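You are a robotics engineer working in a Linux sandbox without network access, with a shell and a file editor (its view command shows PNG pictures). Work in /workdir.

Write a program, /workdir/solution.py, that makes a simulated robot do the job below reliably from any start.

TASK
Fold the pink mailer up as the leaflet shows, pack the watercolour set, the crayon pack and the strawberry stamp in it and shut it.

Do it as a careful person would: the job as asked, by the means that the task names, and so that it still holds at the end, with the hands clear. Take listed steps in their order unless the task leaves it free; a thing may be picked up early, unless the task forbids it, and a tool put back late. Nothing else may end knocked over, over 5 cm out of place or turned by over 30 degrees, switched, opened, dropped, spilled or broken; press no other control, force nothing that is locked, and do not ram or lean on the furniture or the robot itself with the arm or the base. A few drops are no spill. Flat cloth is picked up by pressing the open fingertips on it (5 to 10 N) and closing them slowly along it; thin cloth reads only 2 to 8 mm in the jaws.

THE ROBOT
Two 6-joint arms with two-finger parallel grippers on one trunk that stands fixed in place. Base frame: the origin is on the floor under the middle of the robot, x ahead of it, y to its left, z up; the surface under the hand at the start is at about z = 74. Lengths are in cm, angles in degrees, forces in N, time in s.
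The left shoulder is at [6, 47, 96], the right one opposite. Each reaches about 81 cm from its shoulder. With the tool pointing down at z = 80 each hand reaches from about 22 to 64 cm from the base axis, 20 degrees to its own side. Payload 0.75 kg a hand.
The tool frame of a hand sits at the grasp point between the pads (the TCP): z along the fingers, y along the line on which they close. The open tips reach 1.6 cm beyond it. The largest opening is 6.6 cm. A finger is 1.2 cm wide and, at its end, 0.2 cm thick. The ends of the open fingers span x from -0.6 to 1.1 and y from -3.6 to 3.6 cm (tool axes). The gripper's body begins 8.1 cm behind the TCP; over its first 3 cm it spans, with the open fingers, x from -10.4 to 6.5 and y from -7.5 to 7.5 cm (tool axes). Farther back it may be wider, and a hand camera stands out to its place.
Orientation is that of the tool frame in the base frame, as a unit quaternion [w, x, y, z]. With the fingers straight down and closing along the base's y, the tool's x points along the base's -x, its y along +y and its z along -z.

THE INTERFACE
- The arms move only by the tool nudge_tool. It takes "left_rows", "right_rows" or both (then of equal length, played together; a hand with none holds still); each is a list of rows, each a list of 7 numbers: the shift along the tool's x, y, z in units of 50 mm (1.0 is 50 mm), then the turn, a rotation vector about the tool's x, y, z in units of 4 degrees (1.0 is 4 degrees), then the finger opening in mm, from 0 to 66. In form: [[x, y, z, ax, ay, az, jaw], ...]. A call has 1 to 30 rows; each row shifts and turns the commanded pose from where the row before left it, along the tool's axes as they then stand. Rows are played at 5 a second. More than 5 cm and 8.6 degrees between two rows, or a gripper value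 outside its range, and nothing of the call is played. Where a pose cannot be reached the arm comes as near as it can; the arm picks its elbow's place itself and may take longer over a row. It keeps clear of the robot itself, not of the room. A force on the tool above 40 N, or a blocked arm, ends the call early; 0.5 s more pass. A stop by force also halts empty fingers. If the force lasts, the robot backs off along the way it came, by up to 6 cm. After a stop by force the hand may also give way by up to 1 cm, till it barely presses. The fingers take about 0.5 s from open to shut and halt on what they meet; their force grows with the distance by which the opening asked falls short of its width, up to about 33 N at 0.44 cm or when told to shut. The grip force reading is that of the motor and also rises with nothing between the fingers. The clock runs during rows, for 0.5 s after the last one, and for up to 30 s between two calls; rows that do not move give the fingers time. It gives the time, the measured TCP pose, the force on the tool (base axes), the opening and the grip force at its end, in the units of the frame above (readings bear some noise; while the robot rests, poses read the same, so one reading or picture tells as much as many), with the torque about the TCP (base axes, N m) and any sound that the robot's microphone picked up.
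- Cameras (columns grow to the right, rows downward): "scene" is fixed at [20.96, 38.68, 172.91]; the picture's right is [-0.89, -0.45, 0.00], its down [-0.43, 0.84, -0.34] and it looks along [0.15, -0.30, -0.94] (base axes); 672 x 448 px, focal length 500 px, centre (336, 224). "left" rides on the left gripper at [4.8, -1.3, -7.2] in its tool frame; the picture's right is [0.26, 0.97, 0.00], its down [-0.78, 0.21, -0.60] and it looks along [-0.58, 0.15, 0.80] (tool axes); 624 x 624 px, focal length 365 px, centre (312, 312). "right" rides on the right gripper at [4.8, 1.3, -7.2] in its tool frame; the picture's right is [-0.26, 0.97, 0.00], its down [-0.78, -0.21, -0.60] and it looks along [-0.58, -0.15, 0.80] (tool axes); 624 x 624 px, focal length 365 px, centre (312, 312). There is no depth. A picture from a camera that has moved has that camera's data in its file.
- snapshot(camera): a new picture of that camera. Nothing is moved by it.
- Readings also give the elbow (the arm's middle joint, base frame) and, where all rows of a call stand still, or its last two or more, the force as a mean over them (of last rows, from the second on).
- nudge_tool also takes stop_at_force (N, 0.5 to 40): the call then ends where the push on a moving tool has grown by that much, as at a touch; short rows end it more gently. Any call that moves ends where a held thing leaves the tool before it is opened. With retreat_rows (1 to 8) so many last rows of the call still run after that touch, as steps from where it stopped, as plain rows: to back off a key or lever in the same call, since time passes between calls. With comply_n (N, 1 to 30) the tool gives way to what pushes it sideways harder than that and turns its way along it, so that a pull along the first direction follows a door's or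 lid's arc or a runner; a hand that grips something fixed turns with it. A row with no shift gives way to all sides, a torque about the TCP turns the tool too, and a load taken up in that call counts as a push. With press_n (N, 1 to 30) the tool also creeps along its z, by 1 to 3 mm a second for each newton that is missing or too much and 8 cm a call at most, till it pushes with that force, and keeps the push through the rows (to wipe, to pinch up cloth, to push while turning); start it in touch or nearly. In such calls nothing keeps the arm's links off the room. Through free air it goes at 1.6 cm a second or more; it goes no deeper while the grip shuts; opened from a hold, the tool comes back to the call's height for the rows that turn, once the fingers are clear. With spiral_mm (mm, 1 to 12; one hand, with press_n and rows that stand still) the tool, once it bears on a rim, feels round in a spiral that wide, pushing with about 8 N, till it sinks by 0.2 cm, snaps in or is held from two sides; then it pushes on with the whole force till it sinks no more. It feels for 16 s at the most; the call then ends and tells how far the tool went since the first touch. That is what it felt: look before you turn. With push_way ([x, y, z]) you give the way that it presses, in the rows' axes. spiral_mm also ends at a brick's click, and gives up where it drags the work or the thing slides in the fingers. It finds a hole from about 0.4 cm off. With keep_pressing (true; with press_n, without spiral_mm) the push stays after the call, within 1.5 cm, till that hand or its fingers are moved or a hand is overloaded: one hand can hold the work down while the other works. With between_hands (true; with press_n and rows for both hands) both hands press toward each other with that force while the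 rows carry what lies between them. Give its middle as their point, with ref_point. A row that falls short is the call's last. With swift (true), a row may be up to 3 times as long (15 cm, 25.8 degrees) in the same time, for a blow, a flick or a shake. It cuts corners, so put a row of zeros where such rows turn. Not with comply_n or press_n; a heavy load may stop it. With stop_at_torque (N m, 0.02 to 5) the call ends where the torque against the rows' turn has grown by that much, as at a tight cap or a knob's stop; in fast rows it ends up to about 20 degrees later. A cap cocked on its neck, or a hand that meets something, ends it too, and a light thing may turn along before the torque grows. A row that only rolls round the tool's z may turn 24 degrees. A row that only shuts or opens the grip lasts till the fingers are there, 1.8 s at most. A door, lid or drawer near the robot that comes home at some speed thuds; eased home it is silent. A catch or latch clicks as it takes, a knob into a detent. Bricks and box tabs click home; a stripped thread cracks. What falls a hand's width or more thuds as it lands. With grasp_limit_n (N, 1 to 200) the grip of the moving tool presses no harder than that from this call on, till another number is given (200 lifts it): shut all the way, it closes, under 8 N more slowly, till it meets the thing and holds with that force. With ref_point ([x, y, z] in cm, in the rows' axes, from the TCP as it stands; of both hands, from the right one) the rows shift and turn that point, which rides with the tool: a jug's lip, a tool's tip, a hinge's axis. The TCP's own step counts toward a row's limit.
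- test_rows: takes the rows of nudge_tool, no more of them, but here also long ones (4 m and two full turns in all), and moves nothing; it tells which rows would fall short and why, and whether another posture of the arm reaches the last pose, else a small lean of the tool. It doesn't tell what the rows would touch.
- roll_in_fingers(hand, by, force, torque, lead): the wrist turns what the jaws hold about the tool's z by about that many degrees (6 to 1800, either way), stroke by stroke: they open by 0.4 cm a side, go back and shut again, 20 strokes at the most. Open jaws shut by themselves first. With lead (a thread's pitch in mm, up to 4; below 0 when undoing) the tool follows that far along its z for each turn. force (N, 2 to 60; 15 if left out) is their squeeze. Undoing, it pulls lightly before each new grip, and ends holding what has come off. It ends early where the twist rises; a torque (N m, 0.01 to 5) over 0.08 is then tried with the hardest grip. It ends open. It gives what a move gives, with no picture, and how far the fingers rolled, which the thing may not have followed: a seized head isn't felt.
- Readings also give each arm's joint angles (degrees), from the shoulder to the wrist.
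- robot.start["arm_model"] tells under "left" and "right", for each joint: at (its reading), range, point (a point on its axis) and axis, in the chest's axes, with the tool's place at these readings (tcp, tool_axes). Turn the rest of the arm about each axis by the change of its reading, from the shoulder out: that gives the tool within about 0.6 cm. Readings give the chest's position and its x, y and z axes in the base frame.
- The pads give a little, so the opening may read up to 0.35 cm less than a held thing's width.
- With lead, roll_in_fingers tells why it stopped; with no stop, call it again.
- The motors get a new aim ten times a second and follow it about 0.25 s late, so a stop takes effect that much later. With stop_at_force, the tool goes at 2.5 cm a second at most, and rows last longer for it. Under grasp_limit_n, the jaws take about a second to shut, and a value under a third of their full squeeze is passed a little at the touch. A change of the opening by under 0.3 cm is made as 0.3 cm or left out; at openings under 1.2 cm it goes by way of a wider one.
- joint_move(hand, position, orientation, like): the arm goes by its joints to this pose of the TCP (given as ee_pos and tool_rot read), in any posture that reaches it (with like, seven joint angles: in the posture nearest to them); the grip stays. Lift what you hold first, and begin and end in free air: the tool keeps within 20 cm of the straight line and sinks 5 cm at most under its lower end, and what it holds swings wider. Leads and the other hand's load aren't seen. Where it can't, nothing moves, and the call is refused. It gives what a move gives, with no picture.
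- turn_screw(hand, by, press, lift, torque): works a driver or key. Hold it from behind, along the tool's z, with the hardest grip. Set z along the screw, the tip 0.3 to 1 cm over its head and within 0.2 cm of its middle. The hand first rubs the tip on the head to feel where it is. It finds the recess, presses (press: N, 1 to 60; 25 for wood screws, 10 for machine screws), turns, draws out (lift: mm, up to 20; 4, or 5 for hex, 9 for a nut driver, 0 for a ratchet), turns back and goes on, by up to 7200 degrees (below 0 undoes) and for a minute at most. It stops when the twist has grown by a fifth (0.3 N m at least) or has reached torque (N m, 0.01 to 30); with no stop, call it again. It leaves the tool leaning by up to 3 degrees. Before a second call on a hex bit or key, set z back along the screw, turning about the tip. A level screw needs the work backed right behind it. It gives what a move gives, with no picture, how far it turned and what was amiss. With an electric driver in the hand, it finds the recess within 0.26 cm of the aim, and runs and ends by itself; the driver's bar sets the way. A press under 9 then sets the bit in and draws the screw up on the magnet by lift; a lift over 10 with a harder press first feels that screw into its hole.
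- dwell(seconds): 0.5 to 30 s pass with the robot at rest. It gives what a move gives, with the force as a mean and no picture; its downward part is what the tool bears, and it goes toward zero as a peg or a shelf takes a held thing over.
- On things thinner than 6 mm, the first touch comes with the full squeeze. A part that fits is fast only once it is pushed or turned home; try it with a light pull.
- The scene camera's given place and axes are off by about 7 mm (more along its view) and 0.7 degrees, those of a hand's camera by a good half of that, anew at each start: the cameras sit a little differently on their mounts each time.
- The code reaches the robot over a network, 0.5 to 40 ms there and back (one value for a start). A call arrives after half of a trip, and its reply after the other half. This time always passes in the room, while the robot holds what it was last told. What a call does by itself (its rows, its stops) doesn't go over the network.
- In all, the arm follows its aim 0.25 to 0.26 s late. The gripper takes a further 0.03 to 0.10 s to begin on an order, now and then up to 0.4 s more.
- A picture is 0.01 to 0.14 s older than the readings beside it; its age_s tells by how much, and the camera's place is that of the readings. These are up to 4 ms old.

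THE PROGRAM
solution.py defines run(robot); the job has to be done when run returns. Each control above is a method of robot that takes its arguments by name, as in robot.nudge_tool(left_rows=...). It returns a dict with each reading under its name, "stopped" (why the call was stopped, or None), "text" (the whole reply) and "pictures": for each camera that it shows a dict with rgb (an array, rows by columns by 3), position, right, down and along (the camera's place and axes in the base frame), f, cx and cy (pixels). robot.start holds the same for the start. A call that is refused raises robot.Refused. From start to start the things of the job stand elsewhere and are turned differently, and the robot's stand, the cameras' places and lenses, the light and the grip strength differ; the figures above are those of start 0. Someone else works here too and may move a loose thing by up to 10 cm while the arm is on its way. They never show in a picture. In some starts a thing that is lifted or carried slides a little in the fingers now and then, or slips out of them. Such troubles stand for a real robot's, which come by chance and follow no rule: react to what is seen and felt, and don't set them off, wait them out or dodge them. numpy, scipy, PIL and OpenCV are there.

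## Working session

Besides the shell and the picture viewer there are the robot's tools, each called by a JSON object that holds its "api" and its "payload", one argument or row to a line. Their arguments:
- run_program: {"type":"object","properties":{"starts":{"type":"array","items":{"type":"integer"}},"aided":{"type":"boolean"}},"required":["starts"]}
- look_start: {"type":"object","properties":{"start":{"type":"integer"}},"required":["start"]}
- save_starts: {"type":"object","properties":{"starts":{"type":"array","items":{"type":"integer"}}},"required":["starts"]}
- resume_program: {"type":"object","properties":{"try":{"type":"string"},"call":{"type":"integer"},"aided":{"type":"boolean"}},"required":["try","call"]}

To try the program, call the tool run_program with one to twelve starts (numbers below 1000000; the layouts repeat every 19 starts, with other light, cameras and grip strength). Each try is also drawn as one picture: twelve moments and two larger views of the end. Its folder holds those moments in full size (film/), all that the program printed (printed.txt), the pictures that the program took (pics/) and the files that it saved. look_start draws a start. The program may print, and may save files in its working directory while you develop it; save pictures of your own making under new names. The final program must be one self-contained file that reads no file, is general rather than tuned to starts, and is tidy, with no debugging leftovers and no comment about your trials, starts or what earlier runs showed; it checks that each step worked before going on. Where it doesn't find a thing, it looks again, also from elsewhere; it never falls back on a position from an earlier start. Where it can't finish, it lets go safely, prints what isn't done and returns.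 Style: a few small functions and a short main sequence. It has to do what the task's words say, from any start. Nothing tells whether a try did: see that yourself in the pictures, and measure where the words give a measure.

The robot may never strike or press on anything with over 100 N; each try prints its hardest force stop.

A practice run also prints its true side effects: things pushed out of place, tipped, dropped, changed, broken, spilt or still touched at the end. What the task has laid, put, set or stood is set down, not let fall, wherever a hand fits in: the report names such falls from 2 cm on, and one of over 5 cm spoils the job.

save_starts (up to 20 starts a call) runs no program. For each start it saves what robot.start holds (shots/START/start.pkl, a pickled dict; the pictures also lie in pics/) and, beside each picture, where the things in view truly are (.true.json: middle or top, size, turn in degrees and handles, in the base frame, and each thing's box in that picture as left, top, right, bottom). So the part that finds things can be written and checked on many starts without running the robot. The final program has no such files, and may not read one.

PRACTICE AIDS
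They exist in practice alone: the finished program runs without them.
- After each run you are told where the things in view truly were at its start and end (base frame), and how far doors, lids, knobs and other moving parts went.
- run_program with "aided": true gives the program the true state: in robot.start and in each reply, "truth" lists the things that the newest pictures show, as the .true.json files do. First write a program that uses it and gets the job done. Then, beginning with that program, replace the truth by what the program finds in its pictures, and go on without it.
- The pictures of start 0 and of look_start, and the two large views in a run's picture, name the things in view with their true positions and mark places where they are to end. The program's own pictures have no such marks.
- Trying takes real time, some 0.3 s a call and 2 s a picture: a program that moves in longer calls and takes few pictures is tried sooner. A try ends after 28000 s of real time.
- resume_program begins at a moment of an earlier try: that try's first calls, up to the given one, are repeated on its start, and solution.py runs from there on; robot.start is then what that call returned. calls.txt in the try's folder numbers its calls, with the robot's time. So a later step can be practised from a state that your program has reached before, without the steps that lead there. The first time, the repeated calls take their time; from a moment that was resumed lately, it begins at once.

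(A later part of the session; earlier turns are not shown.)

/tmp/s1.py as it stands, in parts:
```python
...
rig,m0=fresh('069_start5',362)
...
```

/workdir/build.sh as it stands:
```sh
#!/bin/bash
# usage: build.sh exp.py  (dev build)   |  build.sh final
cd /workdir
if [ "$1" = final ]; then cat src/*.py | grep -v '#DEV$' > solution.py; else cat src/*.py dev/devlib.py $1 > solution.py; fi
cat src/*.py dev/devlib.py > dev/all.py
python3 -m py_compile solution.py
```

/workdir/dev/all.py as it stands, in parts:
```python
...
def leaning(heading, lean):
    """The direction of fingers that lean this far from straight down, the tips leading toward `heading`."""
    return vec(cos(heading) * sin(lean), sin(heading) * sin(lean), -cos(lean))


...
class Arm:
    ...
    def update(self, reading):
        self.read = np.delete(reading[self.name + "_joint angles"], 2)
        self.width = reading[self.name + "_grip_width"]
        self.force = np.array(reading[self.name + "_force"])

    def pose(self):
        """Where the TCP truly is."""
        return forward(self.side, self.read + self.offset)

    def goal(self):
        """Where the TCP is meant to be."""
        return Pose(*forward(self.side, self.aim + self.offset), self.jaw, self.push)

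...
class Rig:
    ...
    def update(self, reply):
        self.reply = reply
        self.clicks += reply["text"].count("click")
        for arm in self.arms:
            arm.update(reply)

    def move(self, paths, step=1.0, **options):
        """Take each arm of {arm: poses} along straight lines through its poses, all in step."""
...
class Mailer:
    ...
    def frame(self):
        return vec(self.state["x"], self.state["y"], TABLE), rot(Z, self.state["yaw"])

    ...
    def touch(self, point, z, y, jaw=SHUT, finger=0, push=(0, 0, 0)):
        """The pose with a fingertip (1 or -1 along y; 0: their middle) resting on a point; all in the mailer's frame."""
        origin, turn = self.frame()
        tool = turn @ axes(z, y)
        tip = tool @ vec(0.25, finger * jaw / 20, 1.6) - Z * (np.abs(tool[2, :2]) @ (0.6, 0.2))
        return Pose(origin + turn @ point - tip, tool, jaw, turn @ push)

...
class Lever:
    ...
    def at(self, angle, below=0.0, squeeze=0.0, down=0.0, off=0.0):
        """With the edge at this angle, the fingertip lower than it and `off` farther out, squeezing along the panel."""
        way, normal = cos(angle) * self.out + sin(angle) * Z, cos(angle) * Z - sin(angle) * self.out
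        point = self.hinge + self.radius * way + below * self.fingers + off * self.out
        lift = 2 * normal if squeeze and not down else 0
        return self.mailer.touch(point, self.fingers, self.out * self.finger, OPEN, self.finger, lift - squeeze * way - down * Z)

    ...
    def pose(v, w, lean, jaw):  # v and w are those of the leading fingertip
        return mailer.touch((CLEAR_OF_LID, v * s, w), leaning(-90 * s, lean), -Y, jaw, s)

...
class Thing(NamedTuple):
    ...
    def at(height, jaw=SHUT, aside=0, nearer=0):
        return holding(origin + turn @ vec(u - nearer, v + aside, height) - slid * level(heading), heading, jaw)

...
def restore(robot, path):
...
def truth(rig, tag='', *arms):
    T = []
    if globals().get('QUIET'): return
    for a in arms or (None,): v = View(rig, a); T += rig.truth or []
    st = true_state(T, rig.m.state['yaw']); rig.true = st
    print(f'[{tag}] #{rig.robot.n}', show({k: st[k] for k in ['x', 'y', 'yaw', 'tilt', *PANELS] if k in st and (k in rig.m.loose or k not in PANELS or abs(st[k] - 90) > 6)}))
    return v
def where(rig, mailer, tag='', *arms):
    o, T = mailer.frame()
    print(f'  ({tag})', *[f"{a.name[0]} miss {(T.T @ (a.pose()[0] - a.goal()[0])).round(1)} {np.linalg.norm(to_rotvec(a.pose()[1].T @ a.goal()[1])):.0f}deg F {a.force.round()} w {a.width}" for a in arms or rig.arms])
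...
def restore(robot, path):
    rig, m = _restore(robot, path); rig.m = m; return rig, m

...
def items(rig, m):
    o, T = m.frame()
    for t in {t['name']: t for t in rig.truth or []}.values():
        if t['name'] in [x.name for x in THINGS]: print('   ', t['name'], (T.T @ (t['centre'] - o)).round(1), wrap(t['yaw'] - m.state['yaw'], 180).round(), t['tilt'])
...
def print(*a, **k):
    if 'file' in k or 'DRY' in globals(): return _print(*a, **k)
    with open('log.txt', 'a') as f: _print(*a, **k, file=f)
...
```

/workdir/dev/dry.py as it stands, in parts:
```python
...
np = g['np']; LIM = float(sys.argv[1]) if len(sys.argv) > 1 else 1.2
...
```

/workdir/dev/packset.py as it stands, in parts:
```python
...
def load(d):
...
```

View /tmp/a.png

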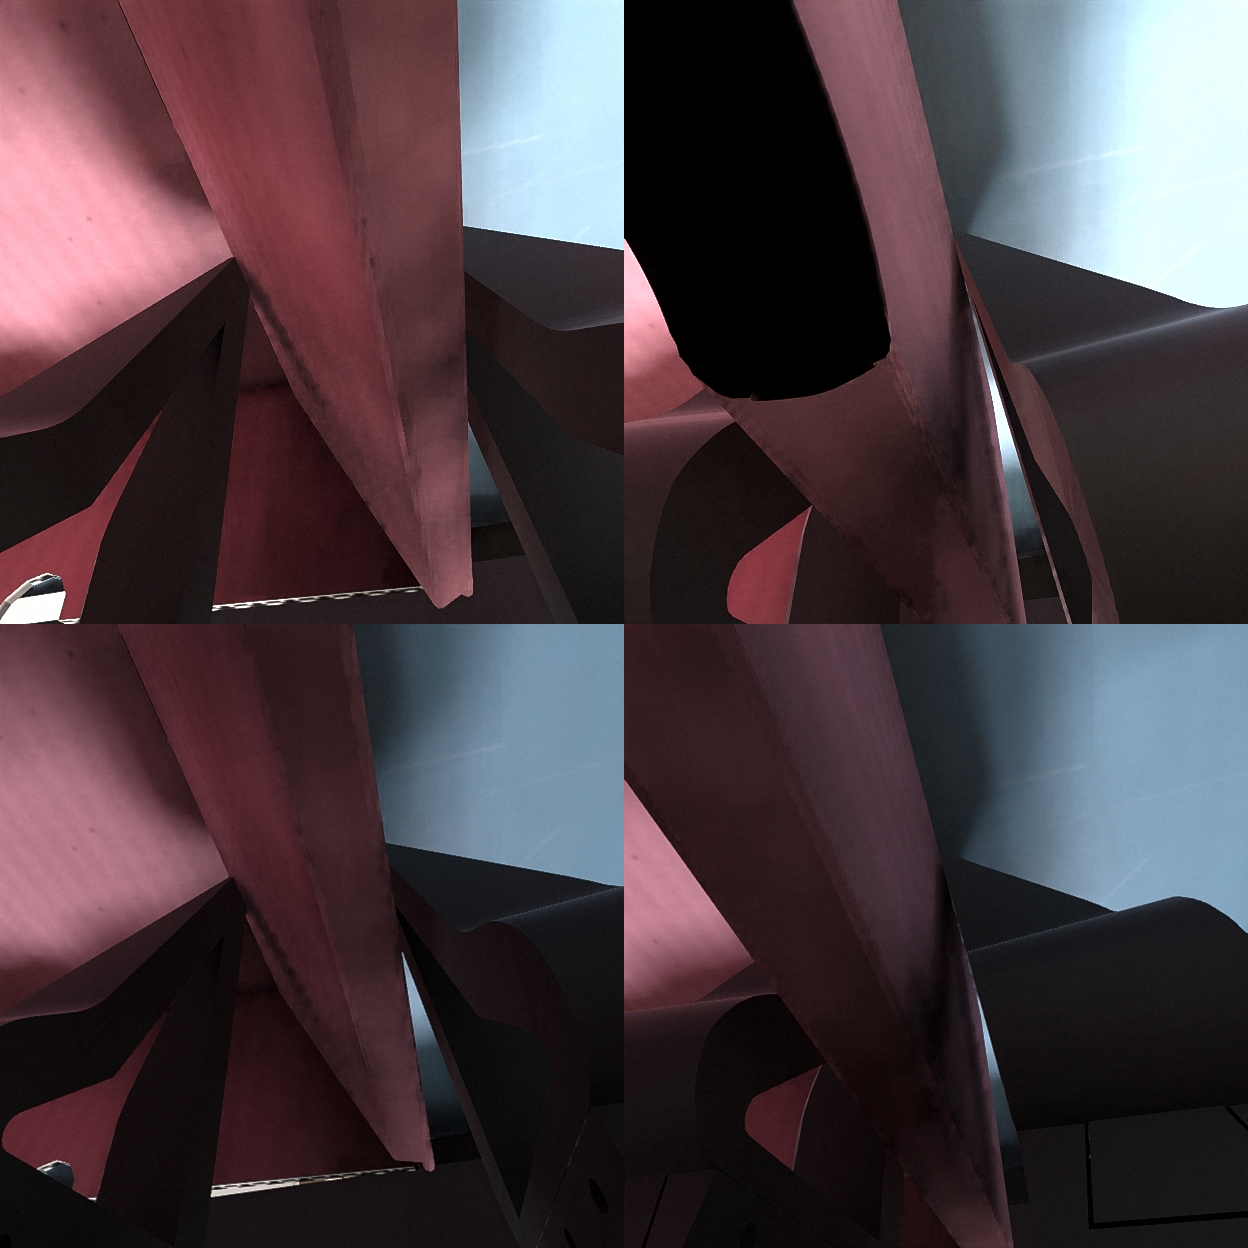

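```bash
cd /workdir && ls runs/090_start35/pics | grep png | awk -F_ '$1>=300 && $1<=345' | tr '\n' ' '; python3 - <<'EOF'
import cv2, numpy as np
r=lambda d,n: cv2.imread(f'runs/{d}/pics/{n}.png')
cv2.imwrite('/tmp/a.png',np.hstack([cv2.resize(r('090_start23',f'{n}_right'),(480,480)) for n in (349,352,355)]))
EOF
sed -n 110,327p src/c_vision.py; head -8 runs/090_start35/log.txt
```

```text
303_scene.png 304_left.png 310_scene.png 313_scene.png 314_left.png 315_right.png 324_scene.png 327_scene.png 328_left.png 329_right.png 335_scene.png 336_left.png 342_scene.png 345_scene.png class View:
    """A picture, and the calibrated camera that took it."""

    def __init__(self, rig, arm=None):
        name = arm.name if arm else "scene"
        reply = rig.robot.snapshot(camera=name)
        picture = reply["pictures"][name]
        rig.truth = self.truth = reply.get("truth")  #DEV
        self.rig, self.arm, self.rgb, self.f = rig, arm, picture["rgb"], picture["f"]
        self.centre = vec(picture["cx"], picture["cy"]) - 0.5
        self.given = np.array(picture["position"]), axes(picture["along"], np.array(picture["down"]))
        self.read = arm.read.copy() if arm else None
        self.aim()

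    def aim(self):
        """Work out the camera's true place and axes from the present calibration."""
        if self.arm:
            mirror = vec(1, self.arm.side, 1)
            p, tool = forward(self.arm.side, self.read + self.arm.offset)
            self.place = p + tool @ (CAMERA_PLACE * mirror + self.arm.mount[:3])
            self.axes = tool @ from_rotvec(self.arm.mount[3:]) @ (
                CAMERA_AXES * mirror[:, None] * vec(self.arm.side, 1, 1))
        else:
            self.place = self.given[0] + self.rig.scene_mount[:3]
            self.axes = from_rotvec(self.rig.scene_mount[3:]) @ self.given[1]

    def depth(self, points):
        return (points - self.place) @ self.axes[:, 2]

    def project(self, points):
        seen = (points - self.place) @ self.axes
        return seen[..., :2] / np.maximum(seen[..., 2:], 0.5) * self.f + self.centre

    def colours(self):
        """How pink each pixel is (below 0: the blue table), and whether it shows something other than the robot."""
        r, g, b = cv2.split(cv2.GaussianBlur(self.rgb.astype(np.float32), (0, 0), 0.8))
        pink = np.minimum(r - g, r + b - 2 * g + 10) / (r + g + b + 60)
        return pink, (r + g + b > 330) | (b - r > 0.09 * (r + g + b) + 12) | (pink > 0.075) & (r - g > 20)

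    def votes(self):
        """1 where the picture is pink, 0 on the robot and -1 elsewhere."""
        pink, clear = self.colours()
        return np.where(pink > 0.04, 1, -1).astype(np.float32) * clear

    def plan(self, image, height, middle, reach, scale):
        """An image of this view as seen from above on a level plane: rows along x, columns along y."""
        ticks = np.arange(-reach * scale, reach * scale + 1) / scale
        x, y = np.meshgrid(ticks + middle[0], ticks + middle[1], indexing="ij")
        points = np.stack([x, y, np.full_like(x, height)], -1)
        pixels = np.where(self.depth(points)[..., None] > 1, self.project(points), -9).astype(np.float32)
        return cv2.remap(image, pixels[..., 0], pixels[..., 1], cv2.INTER_LINEAR)

    def silhouette(self, mailer):
        mask = np.zeros(self.rgb.shape[:2], np.uint8)
        for i, outline in enumerate(mailer.outlines()):
            if self.depth(outline).min() > 0.5 or i < len(PANELS):
                corners = np.clip(self.project(in_front(outline, self)), -3e3, 3e3)
                if len(corners) > 2 and (i < len(PANELS) or not mailer.state["front"]):
                    cv2.fillPoly(mask, [np.round(corners * 8).astype(np.int32)], int(i < len(PANELS)), shift=3)
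        return mask


def in_front(outline, view, near=2.0):
    """The part of a polygon that lies in front of the camera."""
    kept, depth = [], view.depth(outline) - near
    for a, b, da, db in zip(outline, np.roll(outline, -1, 0), depth, np.roll(depth, -1)):
        if da > 0:
            kept.append(a)
        if da * db < 0:
            kept.append(a + (b - a) * da / (da - db))
    return np.reshape(kept, (-1, 3))


def sample(image, pixels):
    return map_coordinates(image, [pixels[..., 1], pixels[..., 0]], order=1, output=np.float32)


def match_edges(view, mailer, reach):
    """Seek the mailer's outline within `reach` pixels of where it is expected: (samples, pixels, normals)."""
    corners, points = np.vstack(mailer.outlines()), mailer.edge_points()
    pixels = view.project(points)
    along = view.project(points + (corners[EDGE_TO] - corners[EDGE_FROM]) * 0.01) - pixels
    normals = along[:, ::-1] * vec(1, -1) / (np.linalg.norm(along, axis=1, keepdims=True) + 1e-9)
    mask = view.silhouette(mailer)
    sides = sample(mask, pixels - 2 * normals) - sample(mask, pixels + 2 * normals)
    inside = np.all((pixels > 4) & (pixels < np.array(mask.shape[::-1]) - 5), axis=1)
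    index = np.flatnonzero((np.abs(sides) > 0.7) & inside & (view.depth(points) > 3))
    normals = normals[index] * np.sign(sides[index])[:, None]
    steps = np.arange(-reach - 4, reach + 5)
    lines = pixels[index, None] + normals[:, None] * steps[:, None]
    pink, clear = (sample(image, lines) for image in view.colours())
    fits = (pink[:, 1:-7] > 0.045) & (clear[:, 1:-7] > 0.9) & (
        (pink[:, 7:-1] < 0.02) & (clear[:, 7:-1] > 0.9) | (pink[:, 6:-2] < 0.0) & (clear[:, 6:-2] > 0.9))
    drop = (pink[:, 2:-6] + pink[:, 3:-5] - pink[:, 5:-3] - pink[:, 6:-2]) / 2
    score = drop * fits / (1 + (steps[4:-4] / reach) ** 2)
    best, rows = np.clip(score.argmax(1), 1, 2 * reach - 1), np.arange(len(index))
    before, at, after = (np.maximum(drop[rows, best + k], 0) for k in (-1, 0, 1))
    shift = steps[4:-4][best] + (after - before) / (before + at + after + 1e-9)
    found = score.max(1) > 0.03
    return index[found], (pixels[index] + normals * shift[:, None])[found], normals[found]


def fit_edges(views, mailer, start, spread, apply, reaches, extra=lambda: ()):
    """Adjust values, which `apply` puts into effect, till the outline matches. Gives the pixel errors left."""
    values = start
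    for reach in reaches:
        apply(values)
        matches = [match_edges(view, mailer, reach) for view in views]

        def errors(trial):
            apply(trial)
            points = mailer.edge_points()
            return np.concatenate([((view.project(points[index]) - pixels) * normals).sum(1)
                                   for view, (index, pixels, normals) in zip(views, matches)])

        def cost(trial):
            e = errors(trial) / max(reach / 5, 1)
            return np.r_[np.sign(e) * np.sqrt(np.log1p(e * e)), (trial - start) / spread * 2, extra()]

        values = least_squares(cost, values, x_scale=spread, max_nfev=8).x
    return errors(values)


def fit_mailer(views, mailer, spread, reaches=(30, 18, 10, 6, 4)):
    """Refine those entries of the mailer's state that `spread` names, each uncertain by about that much."""
    def apply(values):
        mailer.state.update(zip(spread, values))

    start = vec(*(mailer.state[name] for name in spread))
    return fit_edges(views, mailer, start, vec(*spread.values()), apply, reaches)


def scan(views, mailer, choices):
    """Set entries of the state, one by one, to that choice with which the mailer covers the most pink and the least else."""
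    votes = [view.votes() for view in views]

    def merit(name, value):
        shapes = (view.silhouette(mailer.but({name: value})) for view in views)
        return sum(cv2.mean(vote, shape)[0] * cv2.countNonZero(shape) for vote, shape in zip(votes, shapes))

    for name, values in choices.items():
        mailer.state[name] = max(values, key=lambda value: merit(name, value) - 3 * abs(value - mailer.state[name]))


def seek(view, mailer, reach=80):
    """If the mailer's silhouette covers clearly more pink when shifted or turned, put it there."""
    votes, middle = np.pad(view.votes(), reach), mailer.frame()[0] + 4 * Z
    pixels_per_cm = (view.project(middle + np.array([X, Y])) - view.project(middle)).T
    shape = view.silhouette(mailer)
    best = (shape * view.votes()).sum() + 0.15 * shape.sum(), {}
    for yaw in mailer.state["yaw"] + np.arange(-60, 61, 6):
        shape = view.silhouette(mailer.but({"yaw": yaw})).astype(np.float32)
        _, score, _, pixel = cv2.minMaxLoc(cv2.matchTemplate(votes, shape, cv2.TM_CCORR))
        if score > best[0]:
            x, y = middle[:2] + np.linalg.solve(pixels_per_cm, vec(*pixel) - reach)
            best = score, {"x": x, "y": y, "yaw": yaw}
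    if best[1]: print("MOVED", np.round(list(best[1].values()), 1), np.round([mailer.state[k] for k in ("x", "y", "yaw")], 1))  #DEV
    mailer.state.update(best[1])


def find_blank(view):
    """Match the flat blank's shape against the pink in the scene picture."""
    scale, middle, reach = 2, (38, 5), 70
    pink, clear = view.colours()
    votes = view.plan(np.where(pink > 0.05, 1, -1).astype(np.float32) * clear, TABLE, middle, reach, scale)
    best = (0, None)
    for yaw in range(-180, 180, 3):
        shape = np.zeros((72 * scale + 1,) * 2, np.float32)
        for outline in Mailer(36, 36, yaw).outlines()[:len(PANELS)]:
            cv2.fillPoly(shape, [np.round(outline[:, 1::-1] * scale).astype(np.int32)], 1)
        shape = 2 * shape - cv2.dilate(shape, np.ones((9, 9)))
        _, score, _, (column, row) = cv2.minMaxLoc(cv2.matchTemplate(votes, shape, cv2.TM_CCORR))
        if score > best[0]:
            best = score, Mailer(middle[0] - reach + row / scale + 36, middle[1] - reach + column / scale + 36, yaw)
    return best[1] if best[0] > 600 * scale ** 2 else None


FINGERTIPS = np.array([[0.82, -3.3, 1.6], [0.82, 3.3, 1.6]])  # the corners next to the camera, with open jaws


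def find_fingertips(views):
    """The pixels of both fingertips: the fingers are what stays dark in all of one hand's pictures."""
    dark = cv2.GaussianBlur(np.max([view.rgb for view in views], axis=(0, 3)), (0, 0), 0.8) < 120
    rows, columns = np.nonzero(dark)
    pixels, side, found = np.c_[columns, rows].astype(float), views[0].arm.side, []
    for tip, way in zip(expected_fingertips(views[0])[::side], (vec(0.7 * side, -0.7), vec(-0.15 * side, -1))):
        near = pixels[np.linalg.norm(pixels - tip, axis=1) < 70]
        found.append(near[np.argsort(near @ way)[-3:]].mean(0) + way if len(near) > 3 else tip)
    return np.array(found[::side])


def expected_fingertips(view):
    p, tool = forward(view.arm.side, view.read + view.arm.offset)
    return view.project(p + FINGERTIPS @ tool.T)


def calibrate(rig, mailer, views):
    """Fit the joints' offsets, the cameras' mounts and the blank's place to pictures of the flat blank."""
    own = [[view for view in views if view.arm is arm] for arm in rig.arms]
    tips = [find_fingertips(group) for group in own]

    def apply(values):
        mailer.state.update(zip(("x", "y", "yaw"), values))
        (rig.scene_mount, rig.left.offset, rig.left.mount, rig.right.offset,
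         rig.right.mount) = values[3:].reshape(5, 6).copy()
        for view in views:
            view.aim()

    def tip_errors():
        return np.ravel([expected_fingertips(group[0]) - pixels for group, pixels in zip(own, tips)]) * 1.5

    start = np.r_[[mailer.state[name] for name in ("x", "y", "yaw")], np.zeros(30)]
    spread = np.r_[3, 3, 3, [0.7] * 6, [0.8, 0.6, 0.6, 3, 2, 4, *[0.35] * 6] * 2]
    errors = fit_edges(views, mailer, start, spread, apply, (70, 50, 35, 20, 10, 6, 4), tip_errors)
    print("calib", len(errors), np.median(np.abs(errors)).round(2), np.mean(np.abs(errors) < 2.5).round(2), "tips", (tip_errors() / 1.5).round(1), np.round([mailer.state[k] for k in ("x", "y", "yaw")], 2))  #DEV
    print(" offsets", *[a.offset.round(1) for a in rig.arms]); dump_views("views.pkl", views, mailer)  #DEV
    return len(errors) > 600 and np.mean(np.abs(errors) < 2.5) > 0.7

  aligned left [ 0.  -0.   0.1] 0.8 None
  aligned right [0. 0. 0.] 1.5 None
changed 0.020019269885451236
calib 2131 0.13 0.98 tips [-0.5 -1.6  1.9 -0.6 -0.5 -0.9  0.7 -1. ] [29.81  1.94 13.18]
 offsets [ 1.6 -0.  -0.1 -2.1 -3.2  2.2] [-0.1 -0.1  0.3 -1.1 -0.6 -1.1]
== 0 pry_wing from call 40
  (slid) l miss [0.1 0.1 0. ] 0deg F [ 3. -7.  7.] w 1.2 r miss [ 0.1 -0.2 -0.1] 0deg F [ -3. -14.  18.] w 1.2
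[look] #49 t=97 x=28.8(!28.1) y=11.0 yaw=-2 e=0.99
```

View /tmp/a.png

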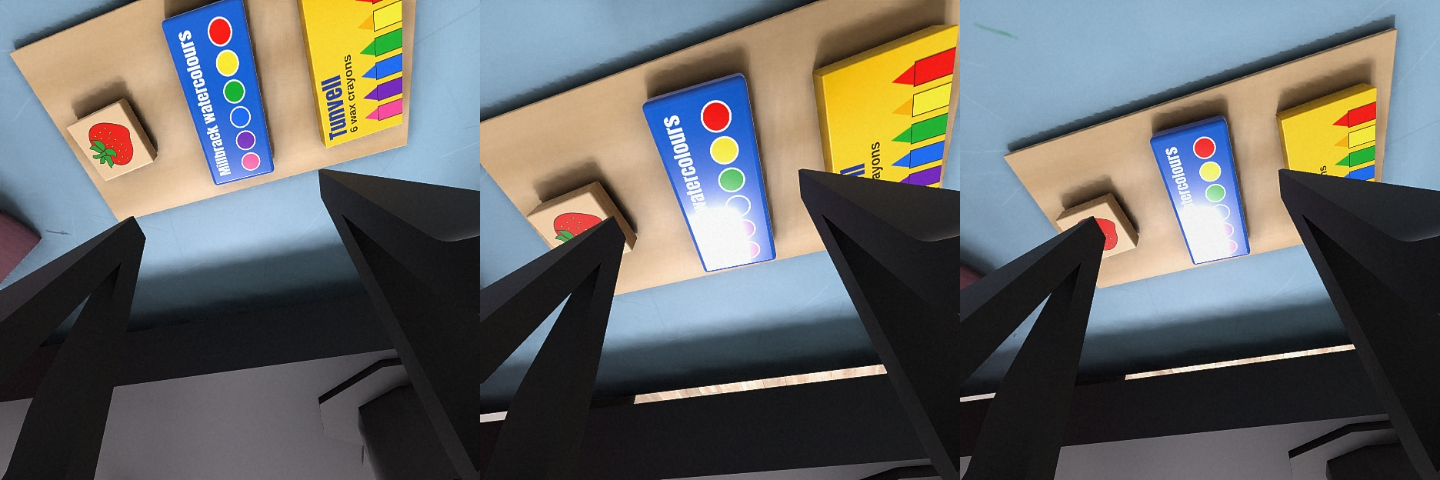

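```bash
cd /workdir && cat dev/packset.py; python3 - <<'EOF'
import cv2, numpy as np
im=cv2.imread('runs/090_start23/pics/352_right.png')[...,::-1].astype(np.float32)
hsv=cv2.cvtColor(cv2.GaussianBlur(im,(0,0),1.5),cv2.COLOR_RGB2HSV)
for y in range(110,370,15): 
    x=int(300+(y-110)*0.27); print(y,hsv[y,x-25].round(2),hsv[y,x+38].round(2))
print(hsv[50,200],hsv[400,300],hsv[200,200])
EOF
```

```text
"""collects inspect and packed views of earlier runs"""
import sys, os, glob, json, re, pickle
os.chdir('/workdir'); g = {'__name__': 'x', 'DRY': True}
exec(open('dev/all.py').read(), g); globals().update({k: v for k, v in g.items() if not k.startswith('__')})
def load(d):
    S = pickle.load(open(d + '/states.pkl', 'rb')); pickle.dump(S[max(S)], open('/tmp/_p.pkl', 'wb')); rig, m = restore(None, '/tmp/_p.pkl')
    ins, pk = [], []
    for f in sorted(glob.glob(d + '/pics/*_right.json')):
        j = json.load(open(f)); A = axes(j['along'], np.array(j['down'])); mirror = vec(1, -1, 1)
        tool = A @ (CAMERA_AXES * mirror[:, None] * vec(-1, 1, 1)).T; p = np.array(j['position']) - tool @ (CAMERA_PLACE * mirror)
        v = View.__new__(View); v.rig, v.arm, v.f, v.centre, v.read, v.file = rig, rig.right, j['f'], vec(j['cx'], j['cy']) - 0.5, inverse(-1, p, tool), f[:-4] + 'png'
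        if v.read is None or int(f.split('/')[-1][:3]) < 250: continue
        v.aim(); p, tool = forward(-1, v.read + rig.right.offset)
        if tool[2, 2] < -0.995 and p[1] < -15 and (abs(p[2] - 90.75) < 1.5 or abs(p[2] - 83.75) < 1.5): ins.append(v)
        elif abs(tool[2, 2] + 0.966) < 0.012 and abs(p[2] - 88) < 1.5 and p[1] > -8: pk.append(v)
    out, th, frame = [], None, None; L = open(d + '/log.txt').read().split('\n'); ni = sum(l.startswith('inspect') for l in L); npk = sum(l.startswith('packed') for l in L)
    if len(ins) != 2 * ni or len(pk) != npk: print('skip', d, len(ins), ni, len(pk), npk); return []
    for i, l in enumerate(L):
        if l.startswith('=='): th = next((t for t in THINGS if t.name in l), None)
        if l.startswith('[look]'): frame = [float(re.search(f' {k}=(-?[\\d.]+)', l)[1]) for k in PLACE]
        if l.startswith('find'): guess = vec(*map(float, re.search(r'\[(.*)\]', l)[1].split()))
        if l.startswith('inspect'): out.append(('inspect', d, th.name, [ins.pop(0), ins.pop(0)], guess, l))
        if l.startswith('packed'):
            t = next((x for x in L[i + 1:i + 4] if th.name in x and x.startswith('    ')), '')
            out.append(('packed', d, th.name, [pk.pop(0)], frame, l + ' true' + t[len(th.name) + 4:]))
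    return out
def dataset(*pats):
    out = [x for p in pats for d in sorted(glob.glob(f'runs/{p}_start*')) if os.path.exists(d + '/log.txt') and 'inspect' in open(d + '/log.txt').read() for x in load(d)]
    for x in out:
        for v in x[3]: v.rgb = cv2.imread(v.file)[..., ::-1].copy()
    return out
if __name__ == '__main__':
    seen = set()
    for kind, d, name, views, guess, line in dataset(*sys.argv[1:]):
        if (kind, d, name) in seen: continue
        seen.add((kind, d, name)); th = next(t for t in THINGS if t.name == name)
        if kind == 'inspect': top, h, s = g['locate'](views, th, guess, 4); print(d[5:], name[:5], line[:60], '->', top[:2].round(2), h, round(s, 2))
        else:
            o, T = Mailer(*guess).frame(); top, h, s = g['locate'](views, th, o + (CARD + th.size[2]) * Z, 10, range(0, 180, 6), 5); print(d[5:], name[:5], line[:70], '->', (T.T @ (top - o))[:2].round(1), round(s, 2))
110 [2.9915e+02 1.1000e-01 4.3620e+01] [217.65   0.86 186.94]
125 [217.29   0.86 202.36] [217.8    0.85 190.02]
140 [217.02   0.86 206.42] [217.99   0.84 183.36]
155 [225.55   0.25 215.07] [218.32   0.8  175.13]
170 [218.42   0.8  208.18] [220.2    0.74 159.34]
185 [219.57   0.74 212.66] [222.97   0.54 132.14]
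200 [217.62   0.29 214.11] [232.39   0.26 106.64]
215 [222.65   0.6  225.16] [3.538e+02 1.000e-01 8.735e+01]
230 [223.42   0.48 231.15] [25.08  0.25 89.28]
245 [225.18   0.35 243.13] [ 28.16   0.28 115.89]
260 [2.2263e+02 2.0000e-01 2.4740e+02] [ 29.4    0.28 131.15]
275 [137.16   0.   248.29] [ 28.43   0.29 150.81]
290 [112.55   0.   245.58] [ 29.74   0.28 172.7 ]
305 [142.02   0.   247.08] [ 29.33   0.25 198.25]
320 [138.8    0.   246.73] [ 29.87   0.25 233.85]
335 [202.45   0.   247.93] [3.0870e+01 8.0000e-02 2.0081e+02]
350 [2.1260e+02 1.6000e-01 2.0999e+02] [207.56   0.26 218.  ]
365 [208.49   0.23 223.72] [207.89   0.25 223.64]
[205.2428       0.27614924 188.46555   ] [209.07845      0.23031993 225.99359   ] [ 30.5832       0.27480978 217.5063    ]
```

```bash
cd /workdir && python3 - <<'EOF'
import cv2, numpy as np
r=lambda d,n: cv2.imread(f'runs/{d}/pics/{n}.png')
def sc(d,n): return cv2.resize(r(d,n)[100:330,150:450],(750,575),interpolation=cv2.INTER_CUBIC)
cv2.imwrite('/tmp/a.png',np.hstack([sc('090_start35','310_scene'),sc('090_start35','324_scene')]))
EOF
for d in runs/090_start*; do echo "${d#runs/} $(grep offsets $d/log.txt) $(grep -m1 '^\[ears' $d/log.txt | cut -c12-90)"; done; cat dev/dryf.sh; grep -n "BODY\|body" dev/*.py | head
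```

```text
090_start19  offsets [-1.5 -0.3  0.5  3.4 -0.3 -1.1] [ 1.5 -0.3  0.2 -2.8 -1.6  2.9]  x=41.1 y=0.4 yaw=16 lid=5 Lfe=90 Lbe=81 Li=20
090_start21  offsets [ 0.3  0.2 -0.1 -0.4 -1.1  1.8] [-0.5  0.1  0.1  1.4 -1.   0.2]  x=41.2 y=0.3 yaw=15 lid=4 Lfe=88 Lbe=81 Lw=-3 Lt=4 Li=11
090_start22  offsets [-0.8  0.1 -0.3  3.8 -0.4  2. ] [-1.2  0.2  0.2  1.   1.9 -2.5]  x=41.5 y=1.1 yaw=16 lid=7 Lfe=86 Lbe=82 Lw=-3 Lt=6 Li=15
090_start23  offsets [ 1.1  0.2 -0.2 -0.9 -2.1 -2.8] [-2.   0.1  0.   3.3  2.3 -1. ]  x=41.5 y=0.8 yaw=16 lid=6 Lfe=86 Lbe=82 Lt=14 Li=9
090_start24  offsets [-0.  -0.2  0.4  1.4 -1.   1.9] [ 0.6  0.4 -0.2 -3.2  1.6 -1.3]  x=41.7 y=0.7 yaw=16 lid=9 Lfe=87 Lbe=81 Lt=4 Li=12
090_start26  offsets [ 0.7  0.6 -0.5 -1.6 -1.   0.7] [-0.8  0.3 -0.2  1.5 -0.2 -2. ]  x=41.4 y=0.2 yaw=15 lid=5 Lfe=89 Lbe=80 Li=21
090_start27  offsets [-0.2  0.2 -0.2 -0.2  1.7 -2.1] [ 0.7  0.   0.4 -0.6 -0.9  1.3] 
090_start28  offsets [-1.2 -0.1  0.2  2.2  0.2 -0.5] [-0.5  0.1  0.2  2.  -1.6 -2.8]  x=41.5 y=0.3 yaw=15 lid=5 Lfe=88 Lbe=80 Lw=-3 Li=13
090_start29  offsets [-1.   0.3 -0.8  2.   1.4  0.4] [ 1.1  0.5 -0.3 -1.9 -1.4 -2. ]  x=41.4 y=0.6 yaw=15 lid=7 Lfe=87 Lbe=84 Lw=3 Li=20
090_start32  offsets [ 0.5  0.2 -0.4  0.8 -1.5 -3.7] [-0.   0.2 -0.  -2.1  1.3  2.4]  x=41.6 y=0.8 yaw=16 lid=4 Lfe=88 Lbe=80 Li=19
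090_start33  offsets [ 0.9  0.2 -0.2 -2.8 -0.  -3.7] [-1.   0.1  0.1  3.3 -0.9 -4. ]  x=41.5 y=0.3 yaw=15 lid=10 Lfe=88 Lbe=83 Li=18
090_start35  offsets [ 1.6 -0.  -0.1 -2.1 -3.2  2.2] [-0.1 -0.1  0.3 -1.1 -0.6 -1.1] 
#!/bin/bash
cd /workdir; ./build.sh $1 && python3 dev/dry.py $2 | grep -v '^drag:.*\(dummy-wing\|finger-back ear\|rail-plate 2\)'
dev/clear.py:6:_BODY = {'rail': _box((-2.3, 2.3), (-7.5, 7.5), (-11.1, -8.1)), 'cam': _box((2, 6.5), (-3, 3), (-11, -6.8)), 'dummy': _box((-10.4, -2), (-2.6, 2.6), (-13, -8.1)), 'wrist': _box((-3, 3), (-3, 3), (-23, -11), 1.5)}
dev/clear.py:8:    p, T = forward(arm.side, q + arm.offset); parts = dict(_BODY)
```

View /tmp/a.png

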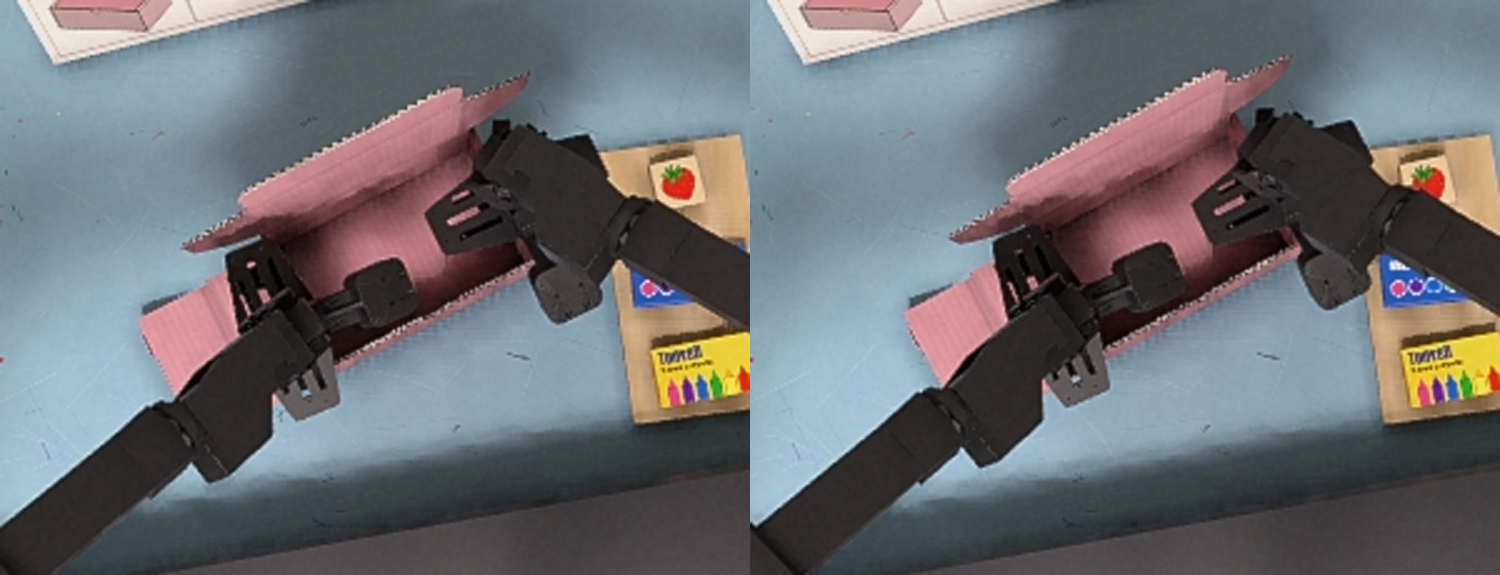

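```bash
cd /workdir && cat dev/clear.py | head -40; python3 - <<'EOF'
import pickle, os
g={'__name__':'x','DRY':True}; exec(open('dev/all.py').read(),g); globals().update({k:v for k,v in g.items() if not k.startswith('__')})
for d,ns in (('090_start35',range(264,272)),):
    S=pickle.load(open(f'runs/{d}/states.pkl','rb'))
    for n in ns:
        if n not in S: continue
        pickle.dump(S[n],open('/tmp/_p.pkl','wb')); rig,m=restore(None,'/tmp/_p.pkl'); o,T=m.frame()
        print(n,*[(a.name,(T.T@(a.pose()[0]-o)).round(1),(T.T@(a.goal()[0]-o)).round(1),a.force) for a in rig.arms])
EOF
sed -n '264,271p' runs/090_start35/calls.txt; grep -A3 "^STOP" runs/090_start35/log.txt | grep STOP | cut -c1-200
```

```text
"""hand model and clearances (dev only); exec'd into the solution's globals"""
def _box(x, y, z, s=1.0):
    g = np.stack(np.meshgrid(*[np.linspace(a, b, max(2, int((b - a) / s) + 1)) for a, b in (x, y, z)], indexing='ij'), -1)
    k = np.ones(g.shape[:3], bool); k[1:-1, 1:-1, 1:-1] = False
    return g[k]
_BODY = {'rail': _box((-2.3, 2.3), (-7.5, 7.5), (-11.1, -8.1)), 'cam': _box((2, 6.5), (-3, 3), (-11, -6.8)), 'dummy': _box((-10.4, -2), (-2.6, 2.6), (-13, -8.1)), 'wrist': _box((-3, 3), (-3, 3), (-23, -11), 1.5)}
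def hand_points(arm, q, jaw):
    p, T = forward(arm.side, q + arm.offset); parts = dict(_BODY)
    t = np.linspace(0.35, 1, 8)
    parts['finger'] = np.array([(0.25 + a * (0.6 + 1.1 * k), s * (jaw / 20 + b * (0.2 + 2.2 * k)), 1.6 - 9.7 * k) for k in t for a in (-1, 1) for b in (0, 1) for s in (-1, 1)])
    if globals().get('TIPS'): parts['tip'] = np.array([(0.25 + a * (0.6 + 1.1 * k), s * (jaw / 20 + b * (0.2 + 2.2 * k)), 1.6 - 9.7 * k) for k in np.linspace(0, 0.4, 6) for a in (-1, 1) for b in (0, 1) for s in (-1, 1)])
    out = {k: p + v @ T.T for k, v in parts.items()}
    w = p - T[:, 2] * WRIST_TO_TCP; qq = q + arm.offset
    e = vec(6, 47 * arm.side, 96) + rot(Z, -arm.side * qq[0]) @ rot(Y, qq[1] + ELBOW_BEND) @ Z * UPPER_ARM
    out['forearm'] = np.array([w + (e - w) * k + d * 3 for k in np.linspace(0, 0.7, 12) for d in np.vstack([np.eye(3), -np.eye(3)])])
    return out
def _poly_dist(P, outline):
    a, b = outline, np.roll(outline, -1, 0); d = b - a
    t = np.clip(((P[:, None, :2] - a[:, :2]) * d[:, :2]).sum(-1) / (d[:, :2] ** 2).sum(-1), 0, 1)
    dist = np.linalg.norm(P[:, None, :2] - a[:, :2] - t[..., None] * d[:, :2], axis=-1).min(1)
    cross = ((a[:, 1] > P[:, None, 1]) != (b[:, 1] > P[:, None, 1])) & (P[:, None, 0] < a[:, 0] + (P[:, None, 1] - a[:, 1]) * d[:, 0] / (d[:, 1] + 1e-12))
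    return np.hypot(np.where(cross.sum(1) % 2, 0, dist), P[:, 2] - 0.15)
def clearances(rig, m, arm, q, jaw, others):
    out = {}; H = hand_points(arm, q, jaw); pl = m.placements()
    for part, P in H.items():
        if part != 'finger': out[part, 'table'] = P[:, 2].min() - TABLE
        out[part, 'plate'] = np.hypot(np.maximum(P[:, 0] - 17.8, 0), np.maximum(np.maximum(P[:, 2] - 86.5, 80 - P[:, 2]), 0)).min()
        for name, (_, _, _, o) in PANELS.items():
            T, s = pl[name]
            if abs(T[2, 2]) > 0.999 and abs((s + T @ o[0])[2] - TABLE) < 0.5: continue
            out[part, name] = _poly_dist((P - s) @ T, o).min()
        if others is not None: out[part, 'other hand'] = np.linalg.norm(P[::3, None] - others[::3], axis=-1).min()
    return out
264 ('left', array([10.4, 38.5, 28. ]), array([10.5, 38.6, 27.7]), array([ 0.5, -0.5, -7.4])) ('right', array([ -1.4, -10.6,   5.9]), array([ -1.4, -10.6,   6.1]), array([ 2.2, -0.9, 22.6]))
265 ('left', array([-0.6, 17.9, 12.7]), array([-0.6, 17.8, 12.6]), array([0.3, 0.4, 4.3])) ('right', array([ -1.4, -10.6,   5.9]), array([ -1.4, -10.6,   6.1]), array([ 1.1, -1.2, 23. ]))
266 ('left', array([-0.4, 14. ,  5.2]), array([-0.6, 14.2,  5. ]), array([-6.6,  9.1,  3.5])) ('right', array([ -1.4, -10.6,   5.9]), array([ -1.4, -10.6,   6.1]), array([ 1.1, -1.2, 21.7]))
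270 ('left', array([-0.4, 10.7,  4.8]), array([-0.4, 10.6,  4.8]), array([-2. ,  4.5, -1.8])) ('right', array([ -0.7, -12. ,   5.9]), array([ -0.6, -12.1,   5.9]), array([-0.2, -2.1, -1.7]))
271 ('left', array([-2.7, 20.1, 15.3]), array([-2.5, 19.9, 15.6]), array([  7.7, -10.4,  -2. ])) ('right', array([ -5.7, -20.2,  17. ]), array([ -5.9, -19.9,  16.9]), array([13.8, 11. , -0.9]))
264 752.4 s snapshot
265 756.1 s nudge_tool
266 757.8 s nudge_tool
267 760.2 s nudge_tool
268 760.9 s joint_move
269 761.6 s joint_move
270 761.6 s snapshot
271 766.0 s nudge_tool
STOP stopped in row 9 (left hand): the force on the tool passed its limit at 40 N (the readings [ 6.5 -6.4 -1.4] [-0.3 -1.7  0.1]
STOP stopped in row 10 (left hand): the force on the tool passed its limit at 40 N (the reading [ 2.3 -1.5  2.2] [-0.2 -0.2  2.1]
STOP stopped in row 9 (left hand): the force on the tool passed its limit at 40 N (the readings [ 6.1 -7.4  1. ] [9.4 6.7 5.5]
STOP stopped in row 9 (left hand): the force on the tool passed its limit at 40 N (the readings [ 4.8 -7.5 -1. ] [ 1.3 -0.5  1.4]
```

```bash
cd /workdir && cat > dev/looksat.py <<'EOF'
import sys, re, glob, pickle
def looks(d):
    out=[]
    with open(d+'/looks.pkl','rb') as f:
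        while True:
            try: x=pickle.load(f); out.append((x[4],x[3]))
            except EOFError: return out
stage=sys.argv[1]; keys=eval(sys.argv[2])
for d in sorted(sum([glob.glob(f'runs/{t}_start*') for t in sys.argv[3:]], [])):
    L=open(d+'/log.txt').read()
    m=re.search(f'== {stage} .* call (\\d+)',L)
    if not m: continue
    st=[s for n,s in looks(d) if n<=int(m[1])][-1]
    print(d[5:],*[round(st[k]) if k in st else '-' for k in keys],end=' | ')
EOF
python3 dev/looksat.py 11 "[('front ear',1),('back ear',1),'front','back']" 086 090
cat > dev/e44.py <<'EOF'
def run(robot):
    rig, m = at(robot, '090_start35', 266)
    arm = rig.left
    def beside(v, w=3.4):
        return m.touch((-0.2, v * arm.side, w), leaning(0, 13), X * arm.side, 60)
    for v in (12.5, 11.8, 11.2, 10.6, 10.0, 9.4):
        rig.move({arm: [beside(v)]}, 0.5)
        truth(rig, str(v), None, arm, rig.right); where(rig, m, '')
        if np.linalg.norm(arm.force) > 28: break
EOF
./build.sh dev/e44.py
```

```text
086_start1 81 77 88 89 | 086_start12 83 - 88 90 | 086_start13 79 78 88 90 | 086_start15 83 - 88 88 | 086_start16 84 - 88 88 | 086_start17 81 - 88 88 | 086_start3 82 82 88 89 | 086_start5 79 - 88 89 | 086_start6 82 - 88 89 | 090_start19 84 80 90 89 | 090_start21 83 - 90 88 | 090_start22 82 81 88 89 | 090_start23 80 79 88 90 | 090_start24 83 - 88 88 | 090_start26 - - 88 88 | 090_start28 82 79 89 89 | 090_start29 81 83 88 88 | 090_start32 83 79 91 89 | 090_start33 84 - 88 88 | 090_start35 85 - 90 88 | 
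```

{"api": "resume_program", "payload": {
  "try": "090_start35",
  "call": 266,
  "aided": true
}}

```text
start 35: the program ran to its end; ended at 764 s after 24 calls; force stops 0; side effects: prize right side is still touched; prize right inner is still touched; prize left front ear is still touched; prize left back ear is still touched; picture: runs/091_start35/film.png
truly, at the start (base frame, cm): pink mailer middle [29.3, 2.2, 74.2], turned -76.0 degrees; watercolour set middle [35.6, -26.6, 75.7], turned -94.0 degrees; pink mailer inside top [29.7, 2.3, 74.3], turned -76.0 degrees; crayon pack middle [26.8, -26.2, 75.8], turned -89.0 degrees; strawberry stamp middle [44.4, -27.0, 75.8], turned -87.0 degrees; pink mailer back wall middle [39.1, 4.6, 74.2], turned to -0.0 degrees (shut 90.0, open 0.0); pink mailer right back ear middle [42.2, -8.5, 74.2], turned to -0.0 degrees (shut 90.0, open 0.0); pink mailer right outer wall middle [32.7, -11.6, 74.2], turned to 0.0 degrees (shut 90.0, open 0.0); prize board middle [35.6, -26.6, 74.5], turned -92.0 degrees; pink mailer lid middle [48.7, 7.0, 74.2], turned to 0.0 degrees (shut 90.0, open 0.0); pink mailer front wall middle [19.6, -0.1, 74.1], turned to 0.0 degrees (shut 90.0, open 0.0); pink mailer right wall top middle [33.6, -15.2, 74.2], turned to -0.0 degrees (shut 90.0, open 0.0); pink mailer left back ear middle [35.8, 17.7, 74.2], turned to 0.0 degrees (shut 90.0, open 0.0); pink mailer right lid wing middle [51.7, -4.9, 74.2], turned to 0.0 degrees (shut 90.0, open 0.0); pink mailer left outer wall middle [26.0, 16.1, 74.2], turned to -0.0 degrees (shut 90.0, open 0.0); pink mailer right front ear middle [22.9, -13.2, 74.1], turned to -0.0 degrees (shut 90.0, open 0.0)
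truly, at the end (base frame, cm): pink mailer middle [41.1, 0.7, 74.1], turned -74.0 degrees; watercolour set middle [35.5, -26.5, 75.7], turned -94.0 degrees; pink mailer inside top [41.5, 0.9, 74.3], turned -74.0 degrees; crayon pack middle [26.7, -26.2, 75.7], turned -89.0 degrees; strawberry stamp middle [44.3, -26.9, 75.8], turned -88.0 degrees; pink mailer right wall top middle [44.1, -9.3, 80.9], turned to 94.2 degrees (shut 90.0, open 0.0); pink mailer right outer wall middle [44.2, -9.6, 77.6], turned to 90.3 degrees (shut 90.0, open 0.0); pink mailer right inner wall middle [44.0, -9.0, 77.5], turned to 86.2 degrees (shut 90.0, open 0.0); pink mailer right front ear middle [40.6, -10.3, 77.4], turned to 89.8 degrees (shut 90.0, open 0.0); pink mailer left back ear middle [42.7, 10.5, 77.5], turned to 122.0 degrees (shut 90.0, open 0.0); pink mailer right back ear middle [47.7, -8.3, 77.5], turned to 89.9 degrees (shut 90.0, open 0.0); pink mailer left front ear middle [33.4, 6.4, 77.4], turned to 164.9 degrees (shut 90.0, open 0.0); pink mailer left outer wall middle [37.2, 14.4, 74.2], turned to 0.1 degrees (shut 90.0, open 0.0); pink mailer left wall top middle [36.1, 18.0, 74.2], turned to 1.0 degrees (shut 90.0, open 0.0); pink mailer right lid wing middle [50.8, -9.2, 87.5], turned to 0.1 degrees (shut 90.0, open 0.0); pink mailer left lid wing middle [44.1, 14.4, 87.6], turned to -2.2 degrees (shut 90.0, open 0.0)
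truly, parts that move: pink mailer back wall turns from 90 (shut) to 0 (open) degrees: -0 at the start, -0 to 88.6 on the way, 88.2 at the end; pink mailer right back ear turns from 90 (shut) to 0 (open) degrees: -0 at the start, -6 to 143.2 on the way, 89.9 at the end; pink mailer right outer wall turns from 90 (shut) to 0 (open) degrees: 0 at the start, -1.5 to 90.4 on the way, 90.3 at the end; pink mailer lid turns from 90 (shut) to 0 (open) degrees: 0 at the start, 0 to 15.2 on the way, 4.8 at the end; pink mailer front wall turns from 90 (shut) to 0 (open) degrees: 0 at the start, 0 to 151.7 on the way, 89.6 at the end; pink mailer right wall top turns from 90 (shut) to 0 (open) degrees: -0 at the start, -1 to 99.4 on the way, 94.2 at the end; pink mailer left back ear turns from 90 (shut) to 0 (open) degrees: 0 at the start, -6 to 143.2 on the way, 122 at the end; pink mailer right lid wing turns from 90 (shut) to 0 (open) degrees: 0 at the start, 0 to 0.2 on the way, 0.1 at the end
```

```bash
cd /workdir; cut -c1-170 runs/091_start35/log.txt
```

```text
resumed from state 266 at call 266
[12.5] #270 x=41.1 y=0.9 yaw=16 lid=5 Lfe=85 Lbe=82 Li=15
  () l miss [-0.1  0.2 -0.1] 1deg F [-10.  14.   6.] w 5.97 r miss [-0.   0.1 -0.2] 0deg F [ 3. -1. 21.] w 0.87
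[11.8] #274 x=41.1 y=0.9 yaw=16 lid=5 Lfe=92 Lbe=82 Li=15
  () l miss [ 0.1  0.8 -0.1] 2deg F [-13.  22.   8.] w 5.97 r miss [-0.   0.1 -0.2] 0deg F [ 1. -2. 22.] w 0.87
[11.2] #278 x=41.2 y=0.7 yaw=16 lid=5 Lfe=137 Lbe=90 Li=15
  () l miss [0.3 0.5 0.1] 1deg F [-7. 15.  6.] w 5.94 r miss [ 0.  -0.  -0.2] 0deg F [ 0. -4. 22.] w 0.87
[10.6] #282 x=41.2 y=0.7 yaw=16 lid=5 Lfe=152 Lbe=104
  () l miss [0.3 0.2 0.2] 0deg F [-8. 15.  4.] w 5.94 r miss [ 0.  -0.  -0.2] 0deg F [-0. -4. 22.] w 0.87
[10.0] #286 x=41.1 y=0.7 yaw=16 lid=5 Lfe=160 Lbe=114
  () l miss [0.3 0.2 0.1] 0deg F [-7. 13.  4.] w 5.94 r miss [ 0.  -0.  -0.2] 0deg F [ 0. -4. 23.] w 0.87
[9.4] #290 x=41.1 y=0.7 yaw=16 lid=5 Lfe=165 Lbe=122
  () l miss [0.3 0.1 0.2] 1deg F [-8. 13.  5.] w 5.94 r miss [ 0.  -0.  -0.2] 0deg F [ 0. -4. 22.] w 0.87
```

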